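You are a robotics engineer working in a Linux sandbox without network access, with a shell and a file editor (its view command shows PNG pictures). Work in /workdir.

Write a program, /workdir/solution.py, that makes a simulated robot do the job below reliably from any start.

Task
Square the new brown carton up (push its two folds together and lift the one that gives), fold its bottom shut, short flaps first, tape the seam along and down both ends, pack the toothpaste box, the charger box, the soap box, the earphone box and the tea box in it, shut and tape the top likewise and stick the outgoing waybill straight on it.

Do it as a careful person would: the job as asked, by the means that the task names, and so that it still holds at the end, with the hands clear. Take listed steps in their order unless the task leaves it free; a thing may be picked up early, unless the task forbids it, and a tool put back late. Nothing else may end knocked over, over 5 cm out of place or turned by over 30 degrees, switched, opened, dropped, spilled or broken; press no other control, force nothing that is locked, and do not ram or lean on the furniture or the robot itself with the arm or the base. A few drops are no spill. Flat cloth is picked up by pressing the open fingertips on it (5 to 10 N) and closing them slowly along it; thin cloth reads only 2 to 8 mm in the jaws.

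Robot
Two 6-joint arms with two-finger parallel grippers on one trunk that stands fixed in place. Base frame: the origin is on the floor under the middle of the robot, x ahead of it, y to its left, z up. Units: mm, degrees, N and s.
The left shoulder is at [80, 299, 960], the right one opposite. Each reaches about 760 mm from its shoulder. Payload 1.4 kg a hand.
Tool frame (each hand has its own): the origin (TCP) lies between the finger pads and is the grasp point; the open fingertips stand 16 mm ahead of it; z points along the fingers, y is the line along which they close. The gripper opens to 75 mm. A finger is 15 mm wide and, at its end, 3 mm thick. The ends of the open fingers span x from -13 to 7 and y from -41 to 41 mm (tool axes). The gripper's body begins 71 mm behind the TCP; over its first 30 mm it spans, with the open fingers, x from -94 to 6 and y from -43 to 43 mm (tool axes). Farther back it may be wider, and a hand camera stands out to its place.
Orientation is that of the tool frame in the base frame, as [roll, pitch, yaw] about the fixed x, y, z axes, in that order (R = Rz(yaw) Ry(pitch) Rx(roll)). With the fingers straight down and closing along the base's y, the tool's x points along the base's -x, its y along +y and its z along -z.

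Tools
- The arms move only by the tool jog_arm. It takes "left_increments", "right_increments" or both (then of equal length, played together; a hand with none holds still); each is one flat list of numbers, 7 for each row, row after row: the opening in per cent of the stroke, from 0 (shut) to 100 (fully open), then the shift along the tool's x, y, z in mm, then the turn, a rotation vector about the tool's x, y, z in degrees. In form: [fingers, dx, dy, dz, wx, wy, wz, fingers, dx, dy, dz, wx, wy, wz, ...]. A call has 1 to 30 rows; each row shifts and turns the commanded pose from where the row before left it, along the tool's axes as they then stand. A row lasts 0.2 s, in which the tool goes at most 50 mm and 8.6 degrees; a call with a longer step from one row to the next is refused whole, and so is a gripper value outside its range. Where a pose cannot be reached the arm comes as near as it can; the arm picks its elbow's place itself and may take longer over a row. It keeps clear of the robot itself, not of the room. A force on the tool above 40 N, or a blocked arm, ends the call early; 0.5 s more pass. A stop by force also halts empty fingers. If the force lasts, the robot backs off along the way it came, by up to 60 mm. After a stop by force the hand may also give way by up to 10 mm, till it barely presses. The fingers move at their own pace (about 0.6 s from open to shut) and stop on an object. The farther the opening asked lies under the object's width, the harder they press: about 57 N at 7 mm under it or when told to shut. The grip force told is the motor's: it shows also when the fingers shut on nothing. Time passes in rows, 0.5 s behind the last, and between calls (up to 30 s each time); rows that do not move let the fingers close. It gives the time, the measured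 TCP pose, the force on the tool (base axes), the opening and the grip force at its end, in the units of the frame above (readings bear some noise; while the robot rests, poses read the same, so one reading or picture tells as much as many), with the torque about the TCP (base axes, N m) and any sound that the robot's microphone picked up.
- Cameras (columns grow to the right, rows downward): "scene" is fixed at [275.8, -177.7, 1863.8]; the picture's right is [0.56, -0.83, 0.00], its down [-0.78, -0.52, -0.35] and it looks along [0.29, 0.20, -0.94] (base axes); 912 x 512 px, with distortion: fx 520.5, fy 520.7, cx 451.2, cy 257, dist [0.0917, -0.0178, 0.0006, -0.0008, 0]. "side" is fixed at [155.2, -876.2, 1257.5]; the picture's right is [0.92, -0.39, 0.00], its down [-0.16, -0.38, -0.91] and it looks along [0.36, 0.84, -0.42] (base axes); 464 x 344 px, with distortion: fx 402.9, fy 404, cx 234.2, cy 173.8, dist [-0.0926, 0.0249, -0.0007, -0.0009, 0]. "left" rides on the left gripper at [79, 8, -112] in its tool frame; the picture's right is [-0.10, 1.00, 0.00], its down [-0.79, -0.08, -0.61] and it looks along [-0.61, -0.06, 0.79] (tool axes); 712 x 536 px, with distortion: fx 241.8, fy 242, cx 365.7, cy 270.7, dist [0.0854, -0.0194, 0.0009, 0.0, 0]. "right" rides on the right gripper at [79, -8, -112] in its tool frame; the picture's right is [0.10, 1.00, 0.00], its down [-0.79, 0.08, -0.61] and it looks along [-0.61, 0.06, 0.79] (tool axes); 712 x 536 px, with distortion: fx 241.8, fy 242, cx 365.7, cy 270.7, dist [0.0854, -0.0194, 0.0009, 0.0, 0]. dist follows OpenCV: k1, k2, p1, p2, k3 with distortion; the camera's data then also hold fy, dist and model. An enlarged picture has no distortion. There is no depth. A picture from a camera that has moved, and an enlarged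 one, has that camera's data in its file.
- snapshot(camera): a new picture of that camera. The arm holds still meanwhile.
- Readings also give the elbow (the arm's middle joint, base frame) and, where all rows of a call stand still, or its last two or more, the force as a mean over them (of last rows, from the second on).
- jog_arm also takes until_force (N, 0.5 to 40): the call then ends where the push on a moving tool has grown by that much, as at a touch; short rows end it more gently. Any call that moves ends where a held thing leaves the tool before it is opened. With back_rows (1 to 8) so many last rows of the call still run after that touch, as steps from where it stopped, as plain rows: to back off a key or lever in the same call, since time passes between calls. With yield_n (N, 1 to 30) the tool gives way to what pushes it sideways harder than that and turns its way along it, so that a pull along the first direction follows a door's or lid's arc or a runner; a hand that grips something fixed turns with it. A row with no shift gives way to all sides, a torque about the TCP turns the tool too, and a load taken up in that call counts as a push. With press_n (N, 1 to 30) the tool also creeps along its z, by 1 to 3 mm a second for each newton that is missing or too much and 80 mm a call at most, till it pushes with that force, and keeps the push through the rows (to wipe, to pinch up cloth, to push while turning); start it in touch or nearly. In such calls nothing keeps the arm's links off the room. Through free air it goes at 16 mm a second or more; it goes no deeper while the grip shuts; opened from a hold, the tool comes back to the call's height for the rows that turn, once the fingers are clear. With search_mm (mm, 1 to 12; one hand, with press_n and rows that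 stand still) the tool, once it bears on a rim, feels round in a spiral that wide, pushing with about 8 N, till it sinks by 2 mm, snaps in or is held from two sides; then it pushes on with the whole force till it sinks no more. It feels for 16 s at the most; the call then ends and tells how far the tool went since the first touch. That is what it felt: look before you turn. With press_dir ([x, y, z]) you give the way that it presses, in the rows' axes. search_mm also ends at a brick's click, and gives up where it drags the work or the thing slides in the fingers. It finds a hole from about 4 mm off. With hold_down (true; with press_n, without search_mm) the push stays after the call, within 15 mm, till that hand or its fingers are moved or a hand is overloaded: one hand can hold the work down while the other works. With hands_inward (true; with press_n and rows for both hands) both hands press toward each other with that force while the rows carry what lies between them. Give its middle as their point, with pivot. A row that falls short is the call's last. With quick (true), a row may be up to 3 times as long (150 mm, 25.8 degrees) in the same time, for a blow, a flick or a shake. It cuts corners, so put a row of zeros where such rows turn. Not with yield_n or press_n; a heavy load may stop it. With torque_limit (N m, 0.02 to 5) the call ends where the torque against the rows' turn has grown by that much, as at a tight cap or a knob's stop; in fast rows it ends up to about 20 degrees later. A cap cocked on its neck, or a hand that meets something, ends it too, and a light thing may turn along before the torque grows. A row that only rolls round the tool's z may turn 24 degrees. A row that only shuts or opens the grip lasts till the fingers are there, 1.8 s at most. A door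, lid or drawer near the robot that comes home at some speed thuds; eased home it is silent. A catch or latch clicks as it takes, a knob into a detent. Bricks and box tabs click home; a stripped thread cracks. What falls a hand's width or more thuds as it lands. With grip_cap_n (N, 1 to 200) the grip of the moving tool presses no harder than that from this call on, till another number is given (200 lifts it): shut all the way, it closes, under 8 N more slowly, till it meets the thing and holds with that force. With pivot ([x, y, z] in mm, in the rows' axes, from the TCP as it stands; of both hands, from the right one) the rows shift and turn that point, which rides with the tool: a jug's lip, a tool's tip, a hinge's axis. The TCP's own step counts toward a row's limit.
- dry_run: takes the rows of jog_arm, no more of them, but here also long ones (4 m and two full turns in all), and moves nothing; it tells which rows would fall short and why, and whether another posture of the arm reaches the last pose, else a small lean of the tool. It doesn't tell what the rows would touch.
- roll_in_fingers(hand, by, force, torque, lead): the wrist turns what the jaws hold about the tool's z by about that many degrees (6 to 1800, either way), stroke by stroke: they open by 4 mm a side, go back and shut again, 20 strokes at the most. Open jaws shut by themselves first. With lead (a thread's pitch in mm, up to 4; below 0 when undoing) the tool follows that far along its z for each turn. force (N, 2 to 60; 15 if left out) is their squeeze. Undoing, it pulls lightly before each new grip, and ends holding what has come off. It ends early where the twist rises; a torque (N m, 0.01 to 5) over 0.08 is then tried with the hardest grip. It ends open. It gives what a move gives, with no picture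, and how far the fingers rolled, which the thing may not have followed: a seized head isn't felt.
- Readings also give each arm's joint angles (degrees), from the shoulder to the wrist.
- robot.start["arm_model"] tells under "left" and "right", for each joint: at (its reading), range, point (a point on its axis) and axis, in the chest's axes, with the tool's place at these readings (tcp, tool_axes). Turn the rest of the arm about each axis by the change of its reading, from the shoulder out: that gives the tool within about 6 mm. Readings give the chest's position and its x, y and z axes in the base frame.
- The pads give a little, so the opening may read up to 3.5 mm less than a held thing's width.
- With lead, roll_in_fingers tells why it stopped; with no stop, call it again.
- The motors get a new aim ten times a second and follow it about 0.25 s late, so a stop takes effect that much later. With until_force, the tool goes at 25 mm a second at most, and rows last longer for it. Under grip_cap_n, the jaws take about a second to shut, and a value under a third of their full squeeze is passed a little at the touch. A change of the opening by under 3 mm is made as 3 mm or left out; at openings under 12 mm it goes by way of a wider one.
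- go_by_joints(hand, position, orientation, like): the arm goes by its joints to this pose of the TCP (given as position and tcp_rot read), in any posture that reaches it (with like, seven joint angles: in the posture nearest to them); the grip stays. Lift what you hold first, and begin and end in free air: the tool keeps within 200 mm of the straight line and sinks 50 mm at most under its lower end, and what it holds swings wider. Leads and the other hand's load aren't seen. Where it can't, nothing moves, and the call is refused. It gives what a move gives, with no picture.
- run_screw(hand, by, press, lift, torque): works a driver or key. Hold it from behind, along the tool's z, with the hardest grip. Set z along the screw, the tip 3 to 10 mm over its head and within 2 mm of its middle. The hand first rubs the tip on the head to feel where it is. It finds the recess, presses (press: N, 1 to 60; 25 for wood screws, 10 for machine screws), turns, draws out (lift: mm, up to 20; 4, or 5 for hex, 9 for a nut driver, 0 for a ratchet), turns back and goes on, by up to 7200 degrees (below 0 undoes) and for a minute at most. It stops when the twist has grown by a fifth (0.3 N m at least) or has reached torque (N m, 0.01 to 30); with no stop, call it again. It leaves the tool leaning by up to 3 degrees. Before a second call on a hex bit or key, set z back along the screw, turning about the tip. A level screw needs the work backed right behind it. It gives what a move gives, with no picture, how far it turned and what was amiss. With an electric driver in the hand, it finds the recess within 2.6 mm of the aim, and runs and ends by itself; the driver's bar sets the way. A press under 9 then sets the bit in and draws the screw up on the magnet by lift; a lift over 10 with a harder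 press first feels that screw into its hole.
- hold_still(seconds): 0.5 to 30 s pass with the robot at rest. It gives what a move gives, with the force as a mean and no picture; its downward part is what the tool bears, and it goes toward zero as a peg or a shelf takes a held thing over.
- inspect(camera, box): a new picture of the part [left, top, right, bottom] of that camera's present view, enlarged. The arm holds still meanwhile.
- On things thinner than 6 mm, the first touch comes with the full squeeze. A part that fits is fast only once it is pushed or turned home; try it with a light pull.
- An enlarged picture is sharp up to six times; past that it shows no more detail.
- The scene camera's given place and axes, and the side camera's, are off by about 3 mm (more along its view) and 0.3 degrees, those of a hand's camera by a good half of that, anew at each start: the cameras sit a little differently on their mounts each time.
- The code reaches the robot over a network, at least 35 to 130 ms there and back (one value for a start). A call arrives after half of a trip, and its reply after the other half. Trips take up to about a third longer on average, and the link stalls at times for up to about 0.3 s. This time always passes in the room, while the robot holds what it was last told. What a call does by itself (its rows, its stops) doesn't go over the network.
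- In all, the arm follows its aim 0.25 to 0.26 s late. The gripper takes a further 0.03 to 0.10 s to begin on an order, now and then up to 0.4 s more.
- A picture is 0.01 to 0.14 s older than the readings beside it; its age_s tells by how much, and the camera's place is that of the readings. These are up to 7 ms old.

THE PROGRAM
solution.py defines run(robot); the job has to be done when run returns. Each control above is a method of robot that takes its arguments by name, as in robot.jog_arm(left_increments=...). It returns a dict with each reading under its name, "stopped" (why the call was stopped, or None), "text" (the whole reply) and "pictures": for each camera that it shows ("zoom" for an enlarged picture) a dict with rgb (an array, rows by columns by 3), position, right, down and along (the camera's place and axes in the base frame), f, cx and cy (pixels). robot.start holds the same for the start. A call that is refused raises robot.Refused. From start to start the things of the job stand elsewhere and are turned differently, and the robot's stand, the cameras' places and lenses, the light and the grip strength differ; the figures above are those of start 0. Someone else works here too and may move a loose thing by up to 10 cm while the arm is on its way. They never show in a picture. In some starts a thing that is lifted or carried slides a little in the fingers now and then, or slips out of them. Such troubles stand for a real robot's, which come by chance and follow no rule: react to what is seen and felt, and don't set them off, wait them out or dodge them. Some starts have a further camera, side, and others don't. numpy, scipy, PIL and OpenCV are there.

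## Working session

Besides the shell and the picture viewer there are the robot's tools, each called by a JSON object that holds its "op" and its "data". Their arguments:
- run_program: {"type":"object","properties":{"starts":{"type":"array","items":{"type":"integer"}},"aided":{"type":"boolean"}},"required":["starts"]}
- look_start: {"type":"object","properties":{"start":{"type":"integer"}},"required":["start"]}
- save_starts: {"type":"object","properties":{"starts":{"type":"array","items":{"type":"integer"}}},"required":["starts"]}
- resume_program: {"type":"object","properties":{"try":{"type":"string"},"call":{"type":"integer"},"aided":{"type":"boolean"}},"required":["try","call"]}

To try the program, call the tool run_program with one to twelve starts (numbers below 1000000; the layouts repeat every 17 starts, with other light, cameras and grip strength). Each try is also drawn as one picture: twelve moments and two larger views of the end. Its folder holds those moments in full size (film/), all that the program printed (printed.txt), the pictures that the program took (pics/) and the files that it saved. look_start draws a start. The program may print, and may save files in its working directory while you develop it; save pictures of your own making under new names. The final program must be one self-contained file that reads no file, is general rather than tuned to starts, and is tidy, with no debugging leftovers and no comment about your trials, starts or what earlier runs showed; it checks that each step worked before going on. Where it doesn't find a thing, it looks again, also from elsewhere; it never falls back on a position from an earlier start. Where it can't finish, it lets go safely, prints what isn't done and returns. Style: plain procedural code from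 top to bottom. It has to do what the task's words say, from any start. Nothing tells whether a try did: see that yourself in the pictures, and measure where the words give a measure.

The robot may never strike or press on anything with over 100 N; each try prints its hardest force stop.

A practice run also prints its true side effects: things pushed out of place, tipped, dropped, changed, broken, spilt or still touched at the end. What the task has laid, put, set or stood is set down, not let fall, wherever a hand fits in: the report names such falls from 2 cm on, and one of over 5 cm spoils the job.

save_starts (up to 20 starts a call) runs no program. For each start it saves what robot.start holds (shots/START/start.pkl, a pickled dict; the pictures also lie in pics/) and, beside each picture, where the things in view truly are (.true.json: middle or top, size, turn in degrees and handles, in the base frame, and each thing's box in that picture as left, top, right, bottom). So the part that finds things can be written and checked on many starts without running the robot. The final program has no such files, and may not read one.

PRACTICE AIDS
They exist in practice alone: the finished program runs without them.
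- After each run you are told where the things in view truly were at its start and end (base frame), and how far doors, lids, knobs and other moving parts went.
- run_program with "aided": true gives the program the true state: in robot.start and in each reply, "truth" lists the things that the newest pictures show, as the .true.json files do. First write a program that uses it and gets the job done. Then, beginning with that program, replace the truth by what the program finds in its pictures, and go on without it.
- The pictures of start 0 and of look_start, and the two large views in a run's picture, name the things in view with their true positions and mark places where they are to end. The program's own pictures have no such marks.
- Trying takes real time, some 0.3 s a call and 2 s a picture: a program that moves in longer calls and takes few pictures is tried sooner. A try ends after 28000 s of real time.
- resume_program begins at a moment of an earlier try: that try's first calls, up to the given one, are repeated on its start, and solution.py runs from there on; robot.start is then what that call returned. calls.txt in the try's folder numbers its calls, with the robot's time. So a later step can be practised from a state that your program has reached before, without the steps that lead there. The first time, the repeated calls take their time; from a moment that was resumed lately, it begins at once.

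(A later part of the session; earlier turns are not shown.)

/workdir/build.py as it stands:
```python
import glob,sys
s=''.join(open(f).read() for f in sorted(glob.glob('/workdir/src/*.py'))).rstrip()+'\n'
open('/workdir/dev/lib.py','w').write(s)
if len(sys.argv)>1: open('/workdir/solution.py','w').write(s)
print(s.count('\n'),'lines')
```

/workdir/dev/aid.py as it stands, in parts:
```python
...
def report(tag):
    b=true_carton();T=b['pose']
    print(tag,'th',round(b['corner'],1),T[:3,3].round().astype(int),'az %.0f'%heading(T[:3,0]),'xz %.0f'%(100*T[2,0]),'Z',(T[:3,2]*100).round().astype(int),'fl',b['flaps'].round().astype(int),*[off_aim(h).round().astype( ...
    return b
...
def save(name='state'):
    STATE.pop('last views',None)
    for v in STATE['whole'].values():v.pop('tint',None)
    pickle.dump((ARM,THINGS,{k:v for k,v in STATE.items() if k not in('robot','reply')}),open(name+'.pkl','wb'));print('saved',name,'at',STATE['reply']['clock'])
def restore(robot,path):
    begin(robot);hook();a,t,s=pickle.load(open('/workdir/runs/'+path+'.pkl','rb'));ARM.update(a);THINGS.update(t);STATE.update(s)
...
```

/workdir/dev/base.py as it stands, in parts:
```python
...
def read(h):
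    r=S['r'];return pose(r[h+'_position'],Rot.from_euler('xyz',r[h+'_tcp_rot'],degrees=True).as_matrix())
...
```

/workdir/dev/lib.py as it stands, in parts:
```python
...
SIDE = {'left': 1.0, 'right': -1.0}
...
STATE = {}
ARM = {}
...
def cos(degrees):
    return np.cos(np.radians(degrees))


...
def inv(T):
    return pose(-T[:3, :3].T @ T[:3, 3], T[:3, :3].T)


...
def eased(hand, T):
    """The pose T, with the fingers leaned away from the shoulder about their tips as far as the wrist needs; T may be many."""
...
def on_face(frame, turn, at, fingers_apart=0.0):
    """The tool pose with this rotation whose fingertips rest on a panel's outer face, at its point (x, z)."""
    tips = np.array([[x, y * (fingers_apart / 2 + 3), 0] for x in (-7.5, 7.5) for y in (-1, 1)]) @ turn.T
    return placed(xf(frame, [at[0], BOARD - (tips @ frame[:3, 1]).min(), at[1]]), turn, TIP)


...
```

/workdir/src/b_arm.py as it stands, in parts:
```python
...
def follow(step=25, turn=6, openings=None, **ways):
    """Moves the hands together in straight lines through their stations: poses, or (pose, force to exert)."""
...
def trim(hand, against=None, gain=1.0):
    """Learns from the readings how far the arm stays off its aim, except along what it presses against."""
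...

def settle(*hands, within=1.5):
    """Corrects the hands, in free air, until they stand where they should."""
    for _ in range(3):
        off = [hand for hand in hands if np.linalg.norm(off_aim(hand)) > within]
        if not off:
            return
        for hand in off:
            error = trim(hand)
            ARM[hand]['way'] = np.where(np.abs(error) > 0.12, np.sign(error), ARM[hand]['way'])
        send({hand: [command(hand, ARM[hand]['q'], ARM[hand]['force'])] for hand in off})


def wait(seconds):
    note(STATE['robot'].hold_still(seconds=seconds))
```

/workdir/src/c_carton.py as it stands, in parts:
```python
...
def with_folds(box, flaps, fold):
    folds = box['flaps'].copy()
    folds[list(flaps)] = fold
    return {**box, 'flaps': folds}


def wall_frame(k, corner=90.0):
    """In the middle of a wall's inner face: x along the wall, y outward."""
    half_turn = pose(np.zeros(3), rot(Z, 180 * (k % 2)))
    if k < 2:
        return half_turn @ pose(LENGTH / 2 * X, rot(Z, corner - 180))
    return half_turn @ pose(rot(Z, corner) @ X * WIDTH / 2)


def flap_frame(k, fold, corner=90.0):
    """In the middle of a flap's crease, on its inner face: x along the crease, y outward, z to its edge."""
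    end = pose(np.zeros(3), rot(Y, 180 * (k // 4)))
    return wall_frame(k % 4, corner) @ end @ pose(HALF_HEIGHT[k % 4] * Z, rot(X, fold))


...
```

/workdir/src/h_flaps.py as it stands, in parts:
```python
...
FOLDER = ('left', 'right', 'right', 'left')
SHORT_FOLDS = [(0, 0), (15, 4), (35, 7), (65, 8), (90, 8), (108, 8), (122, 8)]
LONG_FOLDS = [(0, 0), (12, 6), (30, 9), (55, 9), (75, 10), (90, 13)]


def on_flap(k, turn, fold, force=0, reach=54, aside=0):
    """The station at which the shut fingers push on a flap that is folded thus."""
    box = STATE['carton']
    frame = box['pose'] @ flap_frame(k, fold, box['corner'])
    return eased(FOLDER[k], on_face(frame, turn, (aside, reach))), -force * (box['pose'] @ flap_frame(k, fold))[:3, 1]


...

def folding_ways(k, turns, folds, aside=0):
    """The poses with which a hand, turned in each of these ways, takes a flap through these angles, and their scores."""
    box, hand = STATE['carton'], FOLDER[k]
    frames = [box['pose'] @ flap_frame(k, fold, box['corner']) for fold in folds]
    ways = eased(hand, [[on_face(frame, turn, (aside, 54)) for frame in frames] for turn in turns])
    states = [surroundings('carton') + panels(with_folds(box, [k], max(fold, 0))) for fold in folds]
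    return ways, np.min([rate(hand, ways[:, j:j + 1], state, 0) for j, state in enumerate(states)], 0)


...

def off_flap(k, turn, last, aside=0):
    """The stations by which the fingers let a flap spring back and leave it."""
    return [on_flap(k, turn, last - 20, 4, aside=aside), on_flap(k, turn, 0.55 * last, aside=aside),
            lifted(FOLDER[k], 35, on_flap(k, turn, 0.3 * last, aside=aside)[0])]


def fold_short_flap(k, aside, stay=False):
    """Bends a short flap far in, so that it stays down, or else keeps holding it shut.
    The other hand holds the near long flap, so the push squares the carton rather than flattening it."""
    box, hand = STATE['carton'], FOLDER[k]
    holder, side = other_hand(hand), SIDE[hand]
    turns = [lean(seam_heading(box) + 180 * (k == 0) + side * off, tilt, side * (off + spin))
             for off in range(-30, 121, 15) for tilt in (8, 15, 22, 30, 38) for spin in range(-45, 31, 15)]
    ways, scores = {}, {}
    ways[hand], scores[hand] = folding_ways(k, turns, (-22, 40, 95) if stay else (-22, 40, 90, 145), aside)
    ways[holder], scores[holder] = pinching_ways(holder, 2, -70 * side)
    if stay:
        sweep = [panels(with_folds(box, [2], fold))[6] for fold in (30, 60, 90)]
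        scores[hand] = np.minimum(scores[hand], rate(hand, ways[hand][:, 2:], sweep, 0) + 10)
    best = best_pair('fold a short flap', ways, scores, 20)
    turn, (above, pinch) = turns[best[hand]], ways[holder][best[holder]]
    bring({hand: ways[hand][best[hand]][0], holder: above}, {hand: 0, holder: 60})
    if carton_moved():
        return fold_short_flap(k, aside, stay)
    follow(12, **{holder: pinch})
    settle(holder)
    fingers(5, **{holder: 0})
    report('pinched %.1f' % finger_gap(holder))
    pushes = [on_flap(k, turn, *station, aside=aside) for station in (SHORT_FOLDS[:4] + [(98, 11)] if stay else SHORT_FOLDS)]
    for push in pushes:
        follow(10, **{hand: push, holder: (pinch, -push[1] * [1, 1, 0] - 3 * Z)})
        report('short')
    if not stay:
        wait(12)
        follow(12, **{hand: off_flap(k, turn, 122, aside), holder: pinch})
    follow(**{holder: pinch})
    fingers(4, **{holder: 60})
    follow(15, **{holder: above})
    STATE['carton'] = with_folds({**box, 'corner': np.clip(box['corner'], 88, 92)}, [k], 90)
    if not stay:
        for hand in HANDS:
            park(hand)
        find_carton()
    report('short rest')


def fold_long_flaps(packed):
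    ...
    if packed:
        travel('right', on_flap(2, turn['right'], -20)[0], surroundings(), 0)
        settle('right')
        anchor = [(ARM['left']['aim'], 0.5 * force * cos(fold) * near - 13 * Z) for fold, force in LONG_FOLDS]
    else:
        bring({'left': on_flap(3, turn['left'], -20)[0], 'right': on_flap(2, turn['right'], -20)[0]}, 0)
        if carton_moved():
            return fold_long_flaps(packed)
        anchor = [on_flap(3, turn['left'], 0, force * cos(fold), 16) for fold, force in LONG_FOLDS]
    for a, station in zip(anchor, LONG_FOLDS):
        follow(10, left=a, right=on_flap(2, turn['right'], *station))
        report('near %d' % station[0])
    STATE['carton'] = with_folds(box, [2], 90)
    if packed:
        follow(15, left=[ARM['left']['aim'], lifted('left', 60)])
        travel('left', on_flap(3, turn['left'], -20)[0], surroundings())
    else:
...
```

{"op": "resume_program", "data": {"try": "070_start0", "call": 212, "aided": true}}

```text
start 0: the program crashed; ended at 458 s after 96 calls; force stops 0; side effects: none; picture: runs/072_start0/film.png
truly, at the start (base frame, mm): new brown carton middle [505.0, 99.0, 752.0], turned -68.0 degrees; toothpaste box middle [484.0, 305.0, 767.0], turned -7.0 degrees; new brown carton inside top [463.0, 82.0, 828.0], turned -68.0 degrees; charger box middle [617.0, 342.0, 767.0], turned -9.0 degrees; soap box middle [493.0, 398.0, 765.0], turned 154.0 degrees; earphone box middle [725.0, 379.0, 764.0], turned 6.0 degrees; tea box middle [676.0, 196.0, 770.0], turned 105.0 degrees; outgoing waybill middle [545.0, -448.0, 825.0], turned -69.0 degrees; new brown carton front bottom flap middle [422.0, 66.0, 752.0], turned to 0.0 degrees (shut 90.0, open 0.0); new brown carton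 left bottom flap middle [413.0, 100.0, 758.0], turned to 0.0 degrees (shut 90.0, open 0.0); new brown carton back bottom flap middle [478.0, -74.0, 761.0], turned to 0.0 degrees (shut 90.0, open 0.0); new brown carton left wall middle [492.0, 131.0, 758.0], turned to 2.0 degrees (shut 90.0, open 0.0); new brown carton right bottom flap middle [495.0, -105.0, 754.0], turned to -0.0 degrees (shut 90.0, open 0.0); door lever middle [189.0, 572.0, 1021.0], turned to -0.0 degrees (shut 0.0, open 40.0); new brown carton left top flap middle [571.0, 163.0, 758.0], turned to 0.0 degrees (shut 90.0, open 0.0); new brown carton back wall middle [560.0, -41.0, 761.0], turned to 178.0 degrees (shut 90.0, open 0.0)
truly, at the end (base frame, mm): new brown carton middle [380.0, -93.0, 876.0], turned -37.0 degrees; toothpaste box middle [484.0, 305.0, 767.0], turned -7.0 degrees; new brown carton inside top [426.0, -31.0, 921.0], turned -37.0 degrees; charger box middle [617.0, 342.0, 767.0], turned -9.0 degrees; soap box middle [493.0, 398.0, 765.0], turned 154.0 degrees; earphone box middle [725.0, 379.0, 764.0], turned 6.0 degrees; tea box middle [676.0, 196.0, 770.0], turned 105.0 degrees; outgoing waybill middle [545.0, -448.0, 825.0], turned -69.0 degrees; new brown carton front bottom flap middle [379.0, -93.0, 965.0], turned to -1.0 degrees (shut 90.0, open 0.0); blue tape gun middle [401.0, -307.0, 779.0], turned -69.0 degrees; new brown carton left bottom flap middle [353.0, 20.0, 960.0], turned to 14.9 degrees (shut 90.0, open 0.0); new brown carton left wall middle [346.0, 27.0, 876.0], turned to 80.0 degrees (shut 90.0, open 0.0); new brown carton front top flap middle [380.0, -93.0, 788.0], turned to -0.1 degrees (shut 90.0, open 0.0); new brown carton right bottom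 flap middle [514.0, -96.0, 958.0], turned to 24.7 degrees (shut 90.0, open 0.0); new brown carton left top flap middle [347.0, 27.0, 792.0], turned to 1.1 degrees (shut 90.0, open 0.0); new brown carton right wall middle [525.0, -107.0, 876.0], turned to 80.0 degrees (shut 90.0, open 0.0)
truly, parts that move: new brown carton front bottom flap turns from 90 (shut) to 0 (open) degrees: 0 at the start, -2.8 to 0.3 on the way, -1 at the end; new brown carton left bottom flap turns from 90 (shut) to 0 (open) degrees: 0 at the start, 0 to 29.8 on the way, 14.9 at the end; new brown carton back bottom flap turns from 90 (shut) to 0 (open) degrees: 0 at the start, -4.2 to 1.4 on the way, -1.9 at the end; new brown carton left wall turns from 90 (shut) to 0 (open) degrees: 2 at the start, 2 to 98.7 on the way, 80 at the end; new brown carton right bottom flap turns from 90 (shut) to 0 (open) degrees: -0 at the start, -0 to 46.3 on the way, 24.7 at the end; door lever turns from 0 (shut) to 40 (open) degrees: -0 at the start, -0 to -0 on the way, -0 at the end; new brown carton left top flap turns from 90 (shut) to 0 (open) degrees: 0 at the start, 0 to 1.2 on the way, 1.1 at the end; new brown carton back wall turns from 90 (shut) to 0 (open) degrees: 178 at the start, 81.3 to 178 on the way, 100 at the end
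 give 29 53
short th 95.5 [400 -13 876] az 143 xz 0 Z [  0   0 100] fl [ 0 46 -2  1  1  0  1  0] [-2  7 -2] [ 28 -14  19] give 39 57
  found [392. -23.] 143.4 88.8 [ 0. 90.  0.  0.  0.  0.  0.  0.] 0.82
short rest th 94.0 [401 -17 876] az 142 xz 0 Z [  0   0 100] fl [ 0 25 -2  1  1  0  0  0] [-2  1 -2] [0 1 0] give 4 6
fold a short flap 14 (np.int64(14), np.int64(9))
pinched 2.6 th 92.8 [408 -22 876] az 144 xz 0 Z [  0   0 100] fl [ 0 25  0  1  1  0  0  0] [ 0 -1  1] [1 0 0] give 5 8
short th 92.6 [409 -22 876] az 145 xz 0 Z [  0   0 100] fl [ 0 25  0  1  1  0  0  0] [0 0 1] [ 1  0 -1] give 1 14
short th 81.6 [420 -31 876] az 145 xz 0 Z [  0   0 100] fl [ 6 25  0 -1  1  0  0  0] [10 -6  1] [-2  3 -1] give 13 21
short th 75.5 [427 -38 876] az 144 xz -0 Z [  0   0 100] fl [14 25 -1 -4  1  0  0  0] [10 -3  0] [-1  2 -1] give 27 30
short th 75.9 [431 -41 876] az 144 xz -0 Z [  0   0 100] fl [17 25 -2 -4  1  0  0  0] [-3  7 13] [ 3 -2 -1] give 38 23
short th 78.5 [435 -43 876] az 144 xz -0 Z [  0   0 100] fl [25 25 -3 -3  1  0  0  0] [-17  18   0] [10 -7 -1] give 34 15
short th 80.0 [437 -43 876] az 143 xz -0 Z [  0   0 100] fl [28 25 -2 -2  1  0  0  0] [-18  17   6] [ 13 -10  -1] give 43 12
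short th 80.5 [437 -44 876] az 143 xz 0 Z [  0   0 100] fl [29 25 -2 -2  1  0  0  0] [-14  13  14] [ 14 -11  -1] give 53 15
  found [435. -50.] 142.8 88.7 [90. 90.  0.  0.  0.  0.  0.  0.] 0.52
  found [433. -48.] 142.7 88.7 [90. 90.  0.  0.  0.  0.  0.  0.] 0.59
  found [426. -46.] 140.8 88.3 [90. 90.  0.  0.  0.  0.  0.  0.] 0.39
  found [434. -49.] 141.9 88.6 [90. 90.  0.  0.  0.  0.  0.  0.] 0.48
Traceback (most recent call last):
  File "solution.py", line 5, in run
    fold_short_flap(1,25); fold_short_flap(0,-25); save('shorts'); fold_long_flaps(False); save('folded'); tape_seam(); save('taped'); ends()
                           ~~~~~~~~~~~~~~~^^^^^^^
  File "/workdir/dev/lib.py", line 1364, in fold_short_flap
    find_carton()
    ~~~~~~~~~~~^^
  File "/workdir/dev/lib.py", line 825, in find_carton
    fail('the carton is not to be seen as it should stand')
    ~~~~^^^^^^^^^^^^^^^^^^^^^^^^^^^^^^^^^^^^^^^^^^^^^^^^^^^
  File "/workdir/dev/lib.py", line 104, in fail
    raise RuntimeError(why)
RuntimeError: the carton is not to be seen as it should stand
```

```bash
cd /workdir; head -30 runs/072_start0/printed.txt; ls runs/072_start0 runs/072_start0/film runs/072_start0/pics | head -80
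```

```text
fold a short flap 16 (np.int64(13), np.int64(1))
pinched 2.6 th 81.4 [416 -35 876] az 142 xz -0 Z [  0   0 100] fl [0 2 0 1 1 0 1 0] [1 0 0] [-1 -1  0] give 1 20
short th 85.7 [412 -31 876] az 142 xz -0 Z [  0   0 100] fl [0 7 0 1 1 0 1 0] [ 1  1 -1] [ 2 -4 -6] give 19 11
short th 96.8 [400 -21 877] az 142 xz -0 Z [  0   0 100] fl [ 0 14  0  1  1  0  1  0] [ 2  2 -1] [-7  3 -7] give 6 19
short th 98.7 [398 -18 876] az 143 xz -0 Z [  0   0 100] fl [ 0 23 -1  1  1  0  1  0] [ 3  2 -1] [-9 -4 -7] give 16 42
short th 97.7 [401 -13 876] az 143 xz 0 Z [  0   0 100] fl [ 0 36 -3  1  1  0  1  0] [ 3  6 -1] [-1 -7  3] give 7 57
short th 96.2 [401 -14 876] az 143 xz 0 Z [  0   0 100] fl [ 0 43 -3  1  1  0  1  0] [ 0  6 -1] [ 19 -13   5] give 16 60
short th 95.8 [401 -13 876] az 143 xz 0 Z [  0   0 100] fl [ 0 44 -2  1  1  0  1  0] [-1  7 -2] [ 25 -15  13] give 29 53
short th 95.5 [400 -13 876] az 143 xz 0 Z [  0   0 100] fl [ 0 46 -2  1  1  0  1  0] [-2  7 -2] [ 28 -14  19] give 39 57
  found [392. -23.] 143.4 88.8 [ 0. 90.  0.  0.  0.  0.  0.  0.] 0.82
short rest th 94.0 [401 -17 876] az 142 xz 0 Z [  0   0 100] fl [ 0 25 -2  1  1  0  0  0] [-2  1 -2] [0 1 0] give 4 6
fold a short flap 14 (np.int64(14), np.int64(9))
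pinched 2.6 th 92.8 [408 -22 876] az 144 xz 0 Z [  0   0 100] fl [ 0 25  0  1  1  0  0  0] [ 0 -1  1] [1 0 0] give 5 8
short th 92.6 [409 -22 876] az 145 xz 0 Z [  0   0 100] fl [ 0 25  0  1  1  0  0  0] [0 0 1] [ 1  0 -1] give 1 14
short th 81.6 [420 -31 876] az 145 xz 0 Z [  0   0 100] fl [ 6 25  0 -1  1  0  0  0] [10 -6  1] [-2  3 -1] give 13 21
short th 75.5 [427 -38 876] az 144 xz -0 Z [  0   0 100] fl [14 25 -1 -4  1  0  0  0] [10 -3  0] [-1  2 -1] give 27 30
short th 75.9 [431 -41 876] az 144 xz -0 Z [  0   0 100] fl [17 25 -2 -4  1  0  0  0] [-3  7 13] [ 3 -2 -1] give 38 23
short th 78.5 [435 -43 876] az 144 xz -0 Z [  0   0 100] fl [25 25 -3 -3  1  0  0  0] [-17  18   0] [10 -7 -1] give 34 15
short th 80.0 [437 -43 876] az 143 xz -0 Z [  0   0 100] fl [28 25 -2 -2  1  0  0  0] [-18  17   6] [ 13 -10  -1] give 43 12
short th 80.5 [437 -44 876] az 143 xz 0 Z [  0   0 100] fl [29 25 -2 -2  1  0  0  0] [-14  13  14] [ 14 -11  -1] give 53 15
  found [435. -50.] 142.8 88.7 [90. 90.  0.  0.  0.  0.  0.  0.] 0.52
  found [433. -48.] 142.7 88.7 [90. 90.  0.  0.  0.  0.  0.  0.] 0.59
  found [426. -46.] 140.8 88.3 [90. 90.  0.  0.  0.  0.  0.  0.] 0.39
  found [434. -49.] 141.9 88.6 [90. 90.  0.  0.  0.  0.  0.  0.] 0.48
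Traceback (most recent call last):
  File "solution.py", line 5, in run
runs/072_start0:
calls.txt
film
film.png
pics
printed.txt
solution.py

runs/072_start0/film:
00_327s.png
01_346s.png
02_349s.png
03_352s.png
04_355s.png
05_376s.png
06_397s.png
07_400s.png
08_403s.png
09_406s.png
10_429s.png
11_458s.png

runs/072_start0/pics:
254_zoom.json
254_zoom.png
259_scene.json
259_scene.png
260_side.json
260_side.png
262_scene.json
262_scene.png
263_side.json
263_side.png
265_scene.json
265_scene.png
266_side.json
266_side.png
268_scene.json
268_scene.png
269_side.json
269_side.png
271_scene.json
271_scene.png
272_side.json
272_side.png
274_scene.json
274_scene.png
275_side.json
275_side.png
277_scene.json
277_scene.png
278_side.json
278_side.png
280_scene.json
280_scene.png
281_side.json
281_side.png
290_zoom.json
290_zoom.png
291_scene.json
291_scene.png
292_side.json
292_side.png
298_zoom.json
298_zoom.png
302_scene.json
302_scene.png
303_side.json
303_side.png
305_scene.json
305_scene.png
306_side.json
306_side.png
308_scene.json
308_scene.png
309_side.json
309_side.png
311_scene.json
311_scene.png
312_side.json
```

View /workdir/runs/072_start0/film.png

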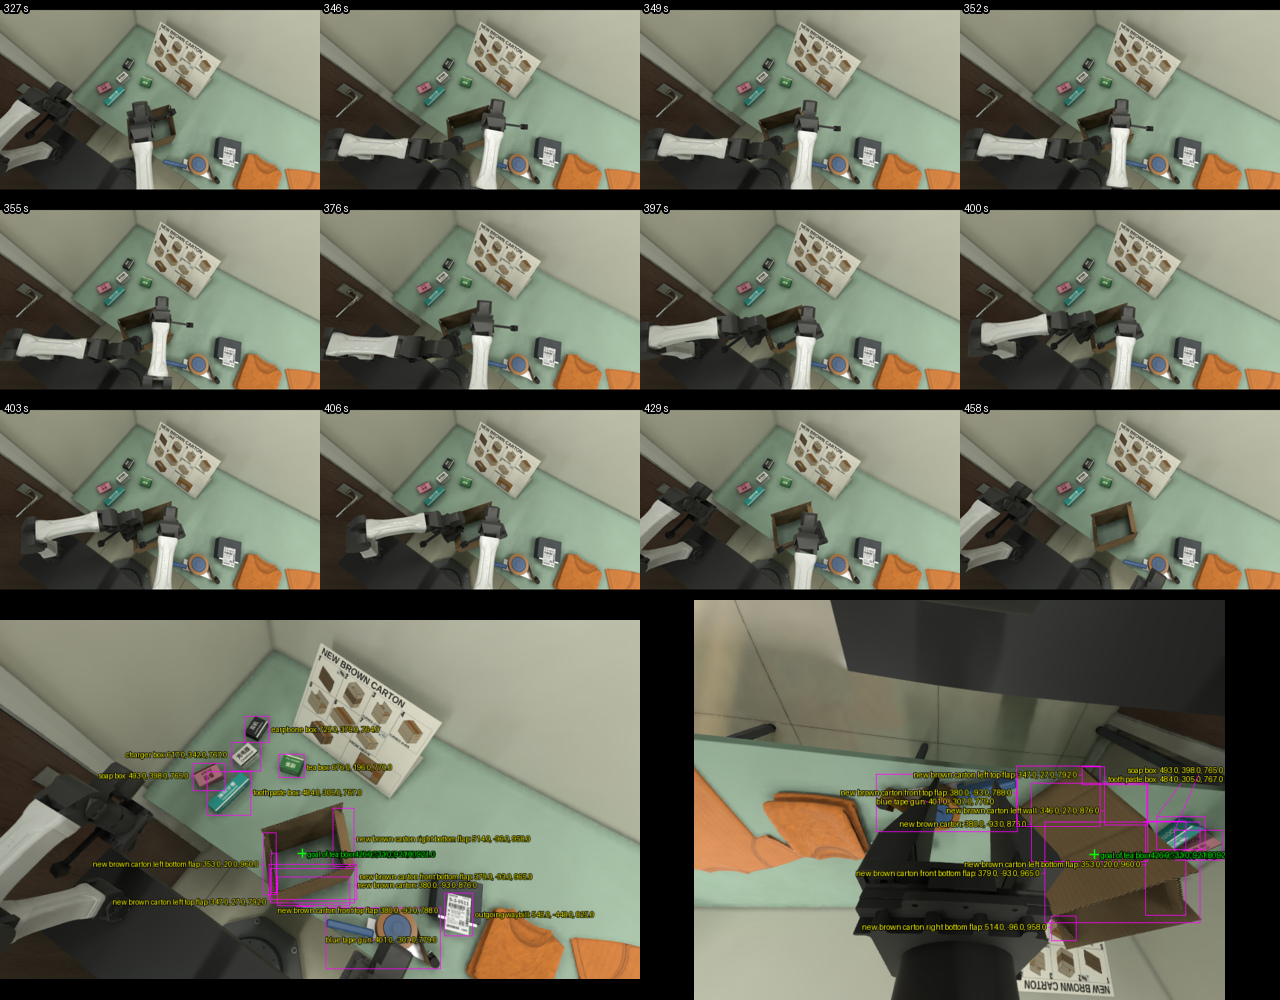

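```bash
cd /workdir; cat mont.py; R=runs/072_start0/pics; python3 - <<'EOF'
from PIL import Image
import glob
R='/workdir/runs/072_start0/pics/'
fs=[260,263,266,269,272,275,278,281]
ims=[Image.open(R+f'{k}_side.png').crop((130,60,330,260)).resize((400,400),Image.LANCZOS) for k in fs]
W=Image.new('RGB',(1600,800))
for i,m in enumerate(ims):W.paste(m,(400*(i%4),400*(i//4)))
W.save('/workdir/view/m.png')
EOF
```

```text
import sys
from PIL import Image, ImageDraw
def mont(files, out, cols=2, w=None):
    ims=[Image.open(f).convert('RGB') for f in files]
    if w: ims=[im.resize((w,int(im.height*w/im.width)),Image.LANCZOS) for im in ims]
    cw=max(i.width for i in ims); ch=max(i.height for i in ims)
    rows=(len(ims)+cols-1)//cols
    W=Image.new('RGB',(cw*cols,ch*rows))
    for k,(im,f) in enumerate(zip(ims,files)):
        d=ImageDraw.Draw(im); t=f.split('/')[-1][:-4]
        d.rectangle([0,0,7*len(t)+4,13],fill=(0,0,0)); d.text((2,1),t,fill=(255,255,0))
        W.paste(im,((k%cols)*cw,(k//cols)*ch))
    W.save(out)
if __name__=='__main__':
    mont(sys.argv[4:], sys.argv[1], int(sys.argv[2]), int(sys.argv[3]) or None)
```

View /workdir/view/m.png

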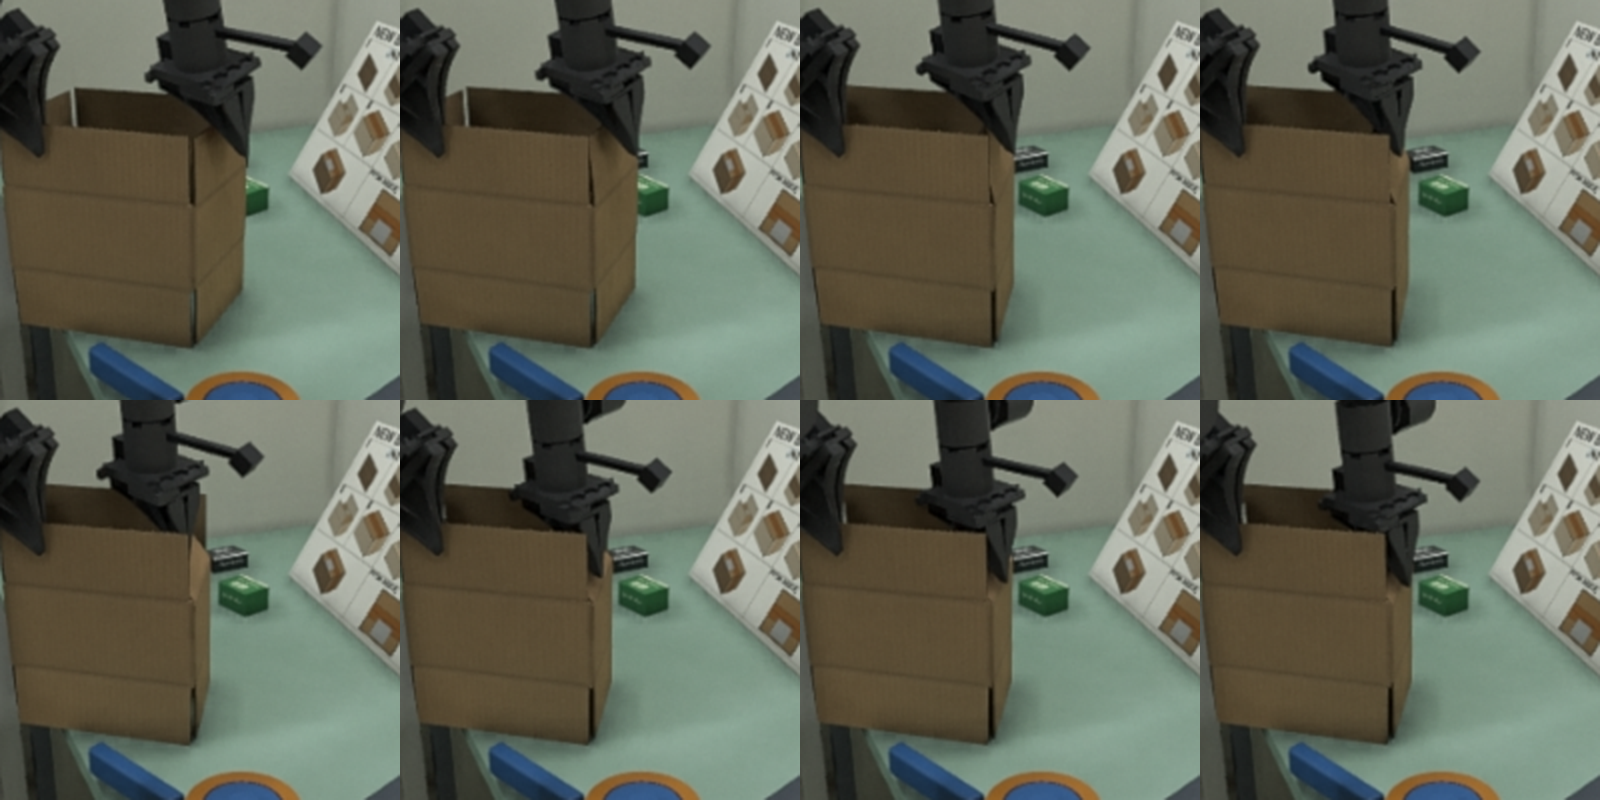

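```bash
cd /workdir
python3 - <<'EOF'
import re
s=open('/workdir/src/h_flaps.py').read()
s=s.replace('''SHORT_FOLDS = [(0, 0), (15, 4), (35, 7), (65, 8), (90, 8), (108, 8), (122, 8)]
''','')
old=s[s.index("    pushes = [on_flap(k, turn, *station"):s.index("    if not stay:\n        wait(12)")]
new='''    for fold in (0, 10, 22, 35, 48, 61, 74, 87, 98) + (112, 126, 138) * (not stay):
        STATE['carton'] = sheared(box, np.interp(fold, (0, 10, 40, 90), (90, 95, 95, 91)) if box['flaps'][1 - k] < 45 else box['corner'])
        push = on_flap(k, turn, fold, min(2 + fold / 4, 7), aside=aside)
        follow(10, **{hand: push, holder: (pinch, -push[1] * [1, 1, 0] - 3 * Z)})
        report('short %d' % fold)
        trim(hand, gain=0.7)
        trim(holder, Z, 0.7)
'''
s=s.replace(old,new)
s=s.replace('''        wait(12)
        follow(12, **{hand: off_flap(k, turn, 122, aside), holder: pinch})
''','''        wait(12)
        relax(hand)
        follow(12, **{hand: off_flap(k, turn, 130, aside), holder: pinch})
    relax(holder)
''')
s=s.replace("with_folds({**box, 'corner': np.clip(box['corner'], 88, 92)}, [k], 90)","with_folds(sheared(box, 90), [k], 90)")
open('/workdir/src/h_flaps.py','w').write(s)
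s=open('/workdir/src/c_carton.py').read()
s=s.replace('''def flap_frame(''','''def sheared(box, corner):
    """The carton with another corner angle, its near wall staying where it is."""
    return {**box, 'corner': corner, 'pose': box['pose'] @ wall_frame(2, box['corner']) @ inv(wall_frame(2, corner))}


def flap_frame(''')
open('/workdir/src/c_carton.py','w').write(s)
s=open('/workdir/src/b_arm.py').read()
s=s.replace('''def settle(''','''def relax(hand):
    ARM[hand]['trim'] = np.zeros(6)


def settle(''')
open('/workdir/src/b_arm.py','w').write(s)
EOF
python3 build.py; cat > solution.py <<'EOF'
import sys; sys.path.insert(0,'/workdir/dev')
from aid import *
def run(robot):
    restore(robot,'070_start0/stood')
    fold_short_flap(1,25); fold_short_flap(0,-25); save('shorts')
EOF
```

```text
1652 lines
```

{"op": "resume_program", "data": {"try": "070_start0", "call": 212, "aided": true}}

```text
start 0: the program crashed; ended at 474 s after 127 calls; force stops 0; side effects: none; picture: runs/073_start0/film.png
truly, at the start (base frame, mm): new brown carton middle [505.0, 99.0, 752.0], turned -68.0 degrees; toothpaste box middle [484.0, 305.0, 767.0], turned -7.0 degrees; new brown carton inside top [463.0, 82.0, 828.0], turned -68.0 degrees; charger box middle [617.0, 342.0, 767.0], turned -9.0 degrees; soap box middle [493.0, 398.0, 765.0], turned 154.0 degrees; earphone box middle [725.0, 379.0, 764.0], turned 6.0 degrees; tea box middle [676.0, 196.0, 770.0], turned 105.0 degrees; outgoing waybill middle [545.0, -448.0, 825.0], turned -69.0 degrees; new brown carton front bottom flap middle [422.0, 66.0, 752.0], turned to 0.0 degrees (shut 90.0, open 0.0); new brown carton left bottom flap middle [413.0, 100.0, 758.0], turned to 0.0 degrees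 (shut 90.0, open 0.0); new brown carton back bottom flap middle [478.0, -74.0, 761.0], turned to 0.0 degrees (shut 90.0, open 0.0); new brown carton left wall middle [492.0, 131.0, 758.0], turned to 2.0 degrees (shut 90.0, open 0.0); new brown carton right bottom flap middle [495.0, -105.0, 754.0], turned to -0.0 degrees (shut 90.0, open 0.0); door lever middle [189.0, 572.0, 1021.0], turned to -0.0 degrees (shut 0.0, open 40.0); new brown carton left top flap middle [571.0, 163.0, 758.0], turned to 0.0 degrees (shut 90.0, open 0.0); new brown carton back wall middle [560.0, -41.0, 761.0], turned to 178.0 degrees (shut 90.0, open 0.0)
truly, at the end (base frame, mm): new brown carton middle [391.0, -127.0, 876.0], turned -38.0 degrees; toothpaste box middle [484.0, 305.0, 767.0], turned -7.0 degrees; new brown carton inside top [438.0, -66.0, 921.0], turned -38.0 degrees; charger box middle [617.0, 342.0, 767.0], turned -9.0 degrees; soap box middle [493.0, 398.0, 765.0], turned 154.0 degrees; earphone box middle [725.0, 379.0, 764.0], turned 6.0 degrees; tea box middle [676.0, 196.0, 770.0], turned 105.0 degrees; outgoing waybill middle [545.0, -448.0, 825.0], turned -69.0 degrees; new brown carton front bottom flap middle [390.0, -127.0, 965.0], turned to -1.3 degrees (shut 90.0, open 0.0); blue tape gun middle [401.0, -307.0, 779.0], turned -69.0 degrees; new brown carton left bottom flap middle [364.0, -10.0, 960.0], turned to 14.0 degrees (shut 90.0, open 0.0); new brown carton front top flap middle [391.0, -127.0, 788.0], turned to -0.0 degrees (shut 90.0, open 0.0); new brown carton left wall middle [357.0, -3.0, 876.0], turned to 82.6 degrees (shut 90.0, open 0.0); new brown carton right bottom flap middle [518.0, -126.0, 955.0], turned to 34.5 degrees (shut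 90.0, open 0.0); new brown carton right wall middle [533.0, -141.0, 876.0], turned to 82.6 degrees (shut 90.0, open 0.0); new brown carton left top flap middle [357.0, -4.0, 792.0], turned to 0.3 degrees (shut 90.0, open 0.0)
truly, parts that move: new brown carton front bottom flap turns from 90 (shut) to 0 (open) degrees: 0 at the start, -5.4 to 4.5 on the way, -1.3 at the end; new brown carton left bottom flap turns from 90 (shut) to 0 (open) degrees: 0 at the start, -0.7 to 31.3 on the way, 14 at the end; new brown carton back bottom flap turns from 90 (shut) to 0 (open) degrees: 0 at the start, -2.5 to 1.4 on the way, -2.2 at the end; new brown carton left wall turns from 90 (shut) to 0 (open) degrees: 2 at the start, 2 to 106.4 on the way, 82.6 at the end; new brown carton right bottom flap turns from 90 (shut) to 0 (open) degrees: -0 at the start, -0 to 64.2 on the way, 34.5 at the end; door lever turns from 0 (shut) to 40 (open) degrees: -0 at the start, -0 to -0 on the way, -0 at the end; new brown carton left top flap turns from 90 (shut) to 0 (open) degrees: 0 at the start, 0 to 1.2 on the way, 0.3 at the end; new brown carton back wall turns from 90 (shut) to 0 (open) degrees: 178 at the start, 73.6 to 178 on the way, 97.4 at the end
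8 -6 99] fl [-1 63  0 -1  0  0  0  0] [ 9 -6  3] [-1  2 -4] give 4 19
short 10 th 92.9 [435 -56 887] az 141 xz 10 Z [ 8 -6 99] fl [ 1 63  0 -1  0  0  0  0] [13 -9  3] [-3  3 -4] give 7 25
short 22 th 92.6 [435 -56 887] az 140 xz 10 Z [ 8 -6 99] fl [ 8 63  0 -1  0  0  0  0] [11 -7  2] [-3  3 -4] give 11 32
short 35 th 92.4 [435 -56 887] az 140 xz 10 Z [ 8 -6 99] fl [13 63  0 -1  0  0  0  0] [3 0 1] [-3  3 -4] give 14 27
short 48 th 92.2 [436 -56 886] az 140 xz 10 Z [ 8 -6 99] fl [19 63  0 -1  0  0  0  0] [-4  6 -3] [-1  1 -4] give 16 23
short 61 th 91.3 [442 -63 884] az 140 xz 8 Z [  6  -5 100] fl [23 63  0 -1  0  0  0  0] [-9  8 -4] [ 3 -3 -5] give 18 20
short 74 th 91.1 [448 -68 881] az 139 xz 5 Z [  4  -3 100] fl [25 63  0 -1  0  0  0  0] [-11  10  -2] [ 6 -8 -6] give 27 17
short 87 th 91.3 [453 -72 876] az 139 xz 0 Z [  0   0 100] fl [31 63  0 -1  0  0  0  0] [-12  10  -7] [ 8 -9 -9] give 25 14
short 98 th 91.3 [453 -72 876] az 139 xz 0 Z [  0   0 100] fl [31 63  0 -1  0  0  0  0] [-13  10   1] [ 8 -8 -9] give 30 13
short 112 th 91.3 [453 -73 876] az 139 xz 0 Z [  0   0 100] fl [30 63  0 -1  0  0  0  0] [-12   9  12] [ 8 -9 -9] give 43 11
short 126 th 91.3 [453 -72 876] az 139 xz 0 Z [  0   0 100] fl [29 63  0 -1  0  0  0  0] [-10   6  22] [ 8 -9 -9] give 52 10
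short 138 th 91.3 [452 -73 876] az 139 xz 0 Z [  0   0 100] fl [28 63  0 -1  0  0  0  0] [-7  2 28] [ 8 -9 -8] give 74 11
  found [442. -80.] 141.2 90.1 [90. 90.  0.  0.  0.  0.  0.  0.] 0.54
  found [442. -80.] 141.4 90.0 [90. 90.  0.  0.  0.  0.  0.  0.] 0.59
  found [440. -85.] 142.3 90.1 [90. 90.  0.  0.  0.  0.  0.  0.] 0.38
  found [436. -76.] 140.9 89.3 [90. 90.  0.  0.  0.  0.  0.  0.] 0.5
Traceback (most recent call last):
  File "solution.py", line 5, in run
    fold_short_flap(1,25); fold_short_flap(0,-25); save('shorts')
                           ~~~~~~~~~~~~~~~^^^^^^^
  File "/workdir/dev/lib.py", line 1377, in fold_short_flap
    find_carton()
    ~~~~~~~~~~~^^
  File "/workdir/dev/lib.py", line 834, in find_carton
    fail('the carton is not to be seen as it should stand')
    ~~~~^^^^^^^^^^^^^^^^^^^^^^^^^^^^^^^^^^^^^^^^^^^^^^^^^^^
  File "/workdir/dev/lib.py", line 104, in fail
    raise RuntimeError(why)
RuntimeError: the carton is not to be seen as it should stand
```

```bash
cd /workdir; head -18 runs/073_start0/printed.txt
```

```text
fold a short flap 16 (np.int64(13), np.int64(1))
pinched 2.6 th 81.1 [416 -35 876] az 142 xz -0 Z [  0   0 100] fl [ 0  2 -1  1  1  0  1  0] [-1  0 -2] [1 0 0] give 7 15
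short 0 th 95.9 [401 -23 877] az 142 xz -0 Z [  0   0 100] fl [ 0  9 -1  1  1  0  1  0] [ 0  1 -2] [-4  1 -5] give 17 14
short 10 th 103.6 [393 -16 876] az 143 xz -0 Z [  0   0 100] fl [ 0 14 -1  1  1  0  1  0] [ 2  1 -2] [-6  2 -6] give 12 21
short 22 th 106.4 [392 -13 877] az 143 xz -1 Z [ -1   0 100] fl [ 0 14 -2  1  1  0  1  0] [ 4  2 -2] [ 0 -2 -5] give 18 40
short 35 th 106.2 [392 -13 877] az 144 xz -1 Z [ -1   0 100] fl [ 0 15 -2  1  1  0  1  0] [ 3  2 -2] [11 -8  1] give 14 50
short 48 th 105.6 [392 -11 877] az 143 xz -0 Z [  0   0 100] fl [ 0 18 -3  1  1  0  1  0] [ 2  3 -2] [ 17 -10   7] give 13 62
short 61 th 104.5 [392 -10 876] az 144 xz 0 Z [  0   0 100] fl [ 0 22 -3  1  1  0  1  0] [ 0  4 -2] [ 18 -12  13] give 15 77
short 74 th 103.5 [393  -8 876] az 144 xz 0 Z [  0   0 100] fl [ 0 27 -4  1  1  0  1  0] [-1  6 -2] [ 16 -10  21] give 20 88
short 87 th 101.5 [395  -3 876] az 145 xz 0 Z [  0   0 100] fl [ 0 35 -5  1  1  0  1  0] [ 0  9 -4] [13 -1 24] give 26 99
short 98 th 98.9 [396  -5 876] az 145 xz 0 Z [  0   0 100] fl [ 0 40 -5  1  1  0  1  0] [-2  9 -4] [20  3 19] give 32 105
short 112 th 98.8 [396  -4 876] az 145 xz 0 Z [  0   0 100] fl [ 0 42 -5  1  1  0  1  0] [-2  9 -4] [22  4 22] give 38 121
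short 126 th 96.9 [395  -9 876] az 146 xz 0 Z [  0   0 100] fl [ 0 45 -4  1  1  0  1  0] [-5  6 -4] [29 -3 16] give 43 124
short 138 th 96.8 [395  -9 876] az 146 xz 0 Z [  0   0 100] fl [ 0 46 -4  1  1  0  1  0] [-5  5 -4] [26  0 23] give 46 136
  found [410. -48.] 139.7 89.4 [ 0. 90.  0.  0.  0.  0.  0.  0.] 0.84
short rest th 85.6 [417 -43 876] az 141 xz -0 Z [  0   0 100] fl [-1 25  1  1  1  0  0  0] [-3  1 -2] [0 3 1] give 4 6
fold a short flap 15 (np.int64(14), np.int64(9))
pinched 2.6 th 92.9 [435 -56 887] az 140 xz 10 Z [ 8 -6 99] fl [-1 63  0 -1  0  0  0  0] [-1  1  0] [ 1  0 -3] give 3 8
```

```bash
cd /workdir
python3 - <<'EOF'
s=open('/workdir/src/h_flaps.py').read()
s=s.replace('''def on_flap(k, turn, fold, force=0, reach=54, aside=0):
    """The station at which the shut fingers push on a flap that is folded thus."""
    box = STATE['carton']
    frame = box['pose'] @ flap_frame(k, fold, box['corner'])
    return eased(FOLDER[k], on_face(frame, turn, (aside, reach))), -force * (box['pose'] @ flap_frame(k, fold))[:3, 1]
''','''def push_spot(k, fold):
    """Where a flap is pushed. A short one at first close to the near wall, which is held, lest the carton shear."""
    return (SIDE[FOLDER[k]] * np.interp(fold, (40, 95), (-53, -22)) if k < 2 else 0), 55


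def on_flap(k, turn, fold, force=0, spot=None):
    """The station at which the shut fingers push on a flap that is folded thus."""
    box = STATE['carton']
    frame = box['pose'] @ flap_frame(k, fold, box['corner'])
    return eased(FOLDER[k], on_face(frame, turn, spot or push_spot(k, fold))), -force * frame[:3, 1]
''')
s=s.replace("def folding_ways(k, turns, folds, aside=0):","def folding_ways(k, turns, folds):")
s=s.replace("[[on_face(frame, turn, (aside, 54)) for frame in frames] for turn in turns]","[[on_face(frame, turn, push_spot(k, fold)) for frame, fold in zip(frames, folds)] for turn in turns]")
s=s.replace(", aside=aside)",")").replace("def off_flap(k, turn, last, aside=0)","def off_flap(k, turn, last)").replace("fold_short_flap(k, aside, stay","fold_short_flap(k, stay")
s=s.replace("(-22, 40, 90, 145), aside)","(-22, 40, 90, 145))").replace("off_flap(k, turn, 130, aside)","off_flap(k, turn, 130)")
s=s.replace("""        STATE['carton'] = sheared(box, np.interp(fold, (0, 10, 40, 90), (90, 95, 95, 91)) if box['flaps'][1 - k] < 45 else box['corner'])
""","")
s=s.replace("    for fold in (0, 10, 22, 35","    STATE['carton'] = sheared(box, 90)\n    for fold in (0, 10, 22, 35")
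s=s.replace("with_folds(sheared(box, 90), [k], 90)","with_folds(STATE['carton'], [k], 90)")
s=s.replace("force * cos(fold), 16)","force * cos(fold), (0, 16))")
open('/workdir/src/h_flaps.py','w').write(s)
EOF
python3 build.py; cat > solution.py <<'EOF'
import sys; sys.path.insert(0,'/workdir/dev')
from aid import *
def run(robot):
    restore(robot,'070_start0/stood')
    fold_short_flap(1); save('short1'); fold_short_flap(0); save('shorts')
EOF
```

```text
1657 lines
```

{"op": "resume_program", "data": {"try": "070_start0", "call": 212, "aided": true}}

```text
start 0: the program ran to its end; ended at 478 s after 132 calls; force stops 0; side effects: none; picture: runs/074_start0/film.png
truly, at the start (base frame, mm): new brown carton middle [505.0, 99.0, 752.0], turned -68.0 degrees; toothpaste box middle [484.0, 305.0, 767.0], turned -7.0 degrees; new brown carton inside top [463.0, 82.0, 828.0], turned -68.0 degrees; charger box middle [617.0, 342.0, 767.0], turned -9.0 degrees; soap box middle [493.0, 398.0, 765.0], turned 154.0 degrees; earphone box middle [725.0, 379.0, 764.0], turned 6.0 degrees; tea box middle [676.0, 196.0, 770.0], turned 105.0 degrees; outgoing waybill middle [545.0, -448.0, 825.0], turned -69.0 degrees; new brown carton front bottom flap middle [422.0, 66.0, 752.0], turned to 0.0 degrees (shut 90.0, open 0.0); new brown carton left bottom flap middle [413.0, 100.0, 758.0], turned to 0.0 degrees (shut 90.0, open 0.0); new brown carton back bottom flap middle [478.0, -74.0, 761.0], turned to 0.0 degrees (shut 90.0, open 0.0); new brown carton left wall middle [492.0, 131.0, 758.0], turned to 2.0 degrees (shut 90.0, open 0.0); new brown carton right bottom flap middle [495.0, -105.0, 754.0], turned to -0.0 degrees (shut 90.0,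 open 0.0); door lever middle [189.0, 572.0, 1021.0], turned to -0.0 degrees (shut 0.0, open 40.0); new brown carton left top flap middle [571.0, 163.0, 758.0], turned to 0.0 degrees (shut 90.0, open 0.0); new brown carton back wall middle [560.0, -41.0, 761.0], turned to 178.0 degrees (shut 90.0, open 0.0)
truly, at the end (base frame, mm): new brown carton middle [396.0, -111.0, 876.0], turned -36.0 degrees; toothpaste box middle [484.0, 305.0, 767.0], turned -7.0 degrees; new brown carton inside top [441.0, -49.0, 921.0], turned -36.0 degrees; charger box middle [617.0, 342.0, 767.0], turned -9.0 degrees; soap box middle [493.0, 398.0, 765.0], turned 154.0 degrees; earphone box middle [725.0, 379.0, 764.0], turned 6.0 degrees; tea box middle [676.0, 196.0, 770.0], turned 105.0 degrees; outgoing waybill middle [545.0, -448.0, 825.0], turned -69.0 degrees; new brown carton front bottom flap middle [396.0, -111.0, 965.0], turned to -1.1 degrees (shut 90.0, open 0.0); door lever middle [189.0, 572.0, 1021.0], turned to -0.0 degrees (shut 0.0, open 40.0); blue tape gun middle [401.0, -307.0, 779.0], turned -69.0 degrees; new brown carton left bottom flap middle [366.0, 4.0, 960.0], turned to 14.1 degrees (shut 90.0, open 0.0); new brown carton left wall middle [360.0, 10.0, 876.0], turned to 81.4 degrees (shut 90.0, open 0.0); new brown carton front top flap middle [396.0, -111.0, 788.0], turned to -0.6 degrees (shut 90.0, open 0.0); new brown carton left top flap middle [360.0, 10.0, 792.0], turned to 1.1 degrees (shut 90.0, open 0.0); new brown carton right bottom flap middle [528.0, -110.0, 957.0], turned to 26.4 degrees (shut 90.0, open 0.0)
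truly, parts that move: new brown carton front bottom flap turns from 90 (shut) to 0 (open) degrees: 0 at the start, -3.8 to 0.3 on the way, -1.1 at the end; new brown carton left bottom flap turns from 90 (shut) to 0 (open) degrees: 0 at the start, 0 to 31.4 on the way, 14.1 at the end; new brown carton back bottom flap turns from 90 (shut) to 0 (open) degrees: 0 at the start, -3 to 1.4 on the way, -1.5 at the end; new brown carton left wall turns from 90 (shut) to 0 (open) degrees: 2 at the start, 2 to 94.6 on the way, 81.4 at the end; new brown carton right bottom flap turns from 90 (shut) to 0 (open) degrees: -0 at the start, -0 to 49.7 on the way, 26.4 at the end; door lever turns from 0 (shut) to 40 (open) degrees: -0 at the start, -0 to -0 on the way, -0 at the end; new brown carton left top flap turns from 90 (shut) to 0 (open) degrees: 0 at the start, 0 to 1.2 on the way, 1.1 at the end; new brown carton back wall turns from 90 (shut) to 0 (open) degrees: 178 at the start, 85.4 to 178 on the way, 98.6 at the end

pinched 2.6 th 88.3 [418 -26 877] az 144 xz -0 Z [  0   0 100] fl [ 0 26 -1  1  1  0  1  0] [-1  1 -1] [5 1 5] give 1 7
short 0 th 88.1 [418 -26 877] az 144 xz 1 Z [  0  -1 100] fl [ 0 26 -1  1  1  0  1  0] [ 9 -4  5] [3 3 4] give 4 9
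short 10 th 84.8 [419 -29 877] az 144 xz 1 Z [  0  -1 100] fl [ 8 26 -1  0  1  0  1  0] [10 -8  4] [-1  4  4] give 9 19
short 22 th 81.6 [421 -33 877] az 144 xz 1 Z [  0  -1 100] fl [15 26  0 -1  1  0  1  0] [ 6 -3 -1] [-2  4  4] give 16 26
short 35 th 80.9 [422 -37 877] az 143 xz 1 Z [  0  -1 100] fl [17 26  0 -2  1  0  1  0] [-2  3 -2] [-2 -1  4] give 20 22
short 48 th 81.8 [424 -40 876] az 143 xz 0 Z [  0   0 100] fl [19 26  0 -2  1  0  1  0] [-9  6 -1] [ 0 -4  3] give 21 18
short 61 th 82.8 [426 -40 877] az 142 xz -0 Z [  0   0 100] fl [24 26  0 -1  1  0  1  0] [-16  11  -3] [ 3 -4  4] give 27 15
short 74 th 83.7 [428 -41 877] az 142 xz -1 Z [ -1   1 100] fl [28 26  0 -1  1  0  1  0] [-22  17  -8] [ 5 -5  4] give 32 13
short 87 th 83.8 [431 -42 878] az 142 xz -1 Z [ -1   1 100] fl [30 26 -1 -1  1  0  1  0] [-25  17  -4] [ 7 -6  5] give 41 12
short 98 th 84.1 [436 -45 879] az 142 xz -3 Z [ -2   2 100] fl [31 26 -1 -1  1  0  1  0] [-23  14  -1] [10 -8  7] give 46 15
short 112 th 84.1 [436 -44 879] az 142 xz -3 Z [ -2   2 100] fl [30 26 -1 -1  1  0  1  0] [-23  14  10] [11 -8  7] give 49 15
short 126 th 83.9 [436 -44 879] az 142 xz -3 Z [ -3   2 100] fl [28 26 -1 -1  1  0  1  0] [-21  12  21] [10 -7  8] give 56 15
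short 138 th 83.8 [436 -44 880] az 142 xz -3 Z [ -3   2 100] fl [28 26  0 -1  1  0  1  0] [-18  10  24] [10 -7  8] give 73 17
cut short: ['left hand out of reach, approached as far as the arm can: row 5 (row 5: the arm would meet the other arm; short by 8.0 mm and 1.0 degrees)']
cut short: ['right hand out of reach, approached as far as the arm can: row 1 (row 1: the arm would meet the other arm; short by 11.0 mm and 1.0 degrees)']
cut short: ['right hand out of reach, approached as far as the arm can: row 22 (row 22: joint 4 at its end (1 is at the shoulder); short by 5.0 mm and 3.0 degrees)']
  found [443. -61.] 141.7 89.6 [90. 90.  0.  0.  0.  0.  0.  0.] 0.48
  found [448. -65.] 143.2 89.9 [90. 90.  0.  0.  0.  0.  0.  0.] 0.58
  found [445. -65.] 142.7 89.5 [90. 90.  0.  0.  0.  0.  0.  0.] 0.42
  found [434. -53.] 143.2 89.5 [90. 90.  0.  0.  0.  0.  0.  0.] 0.66
short rest th 81.4 [450 -56 876] az 144 xz 0 Z [  0   0 100] fl [14 26 -1 -1  1  0 -1  0] [ 15 -18 -23] [-6 -2  0] give 33 0
saved shorts at 476.4
```

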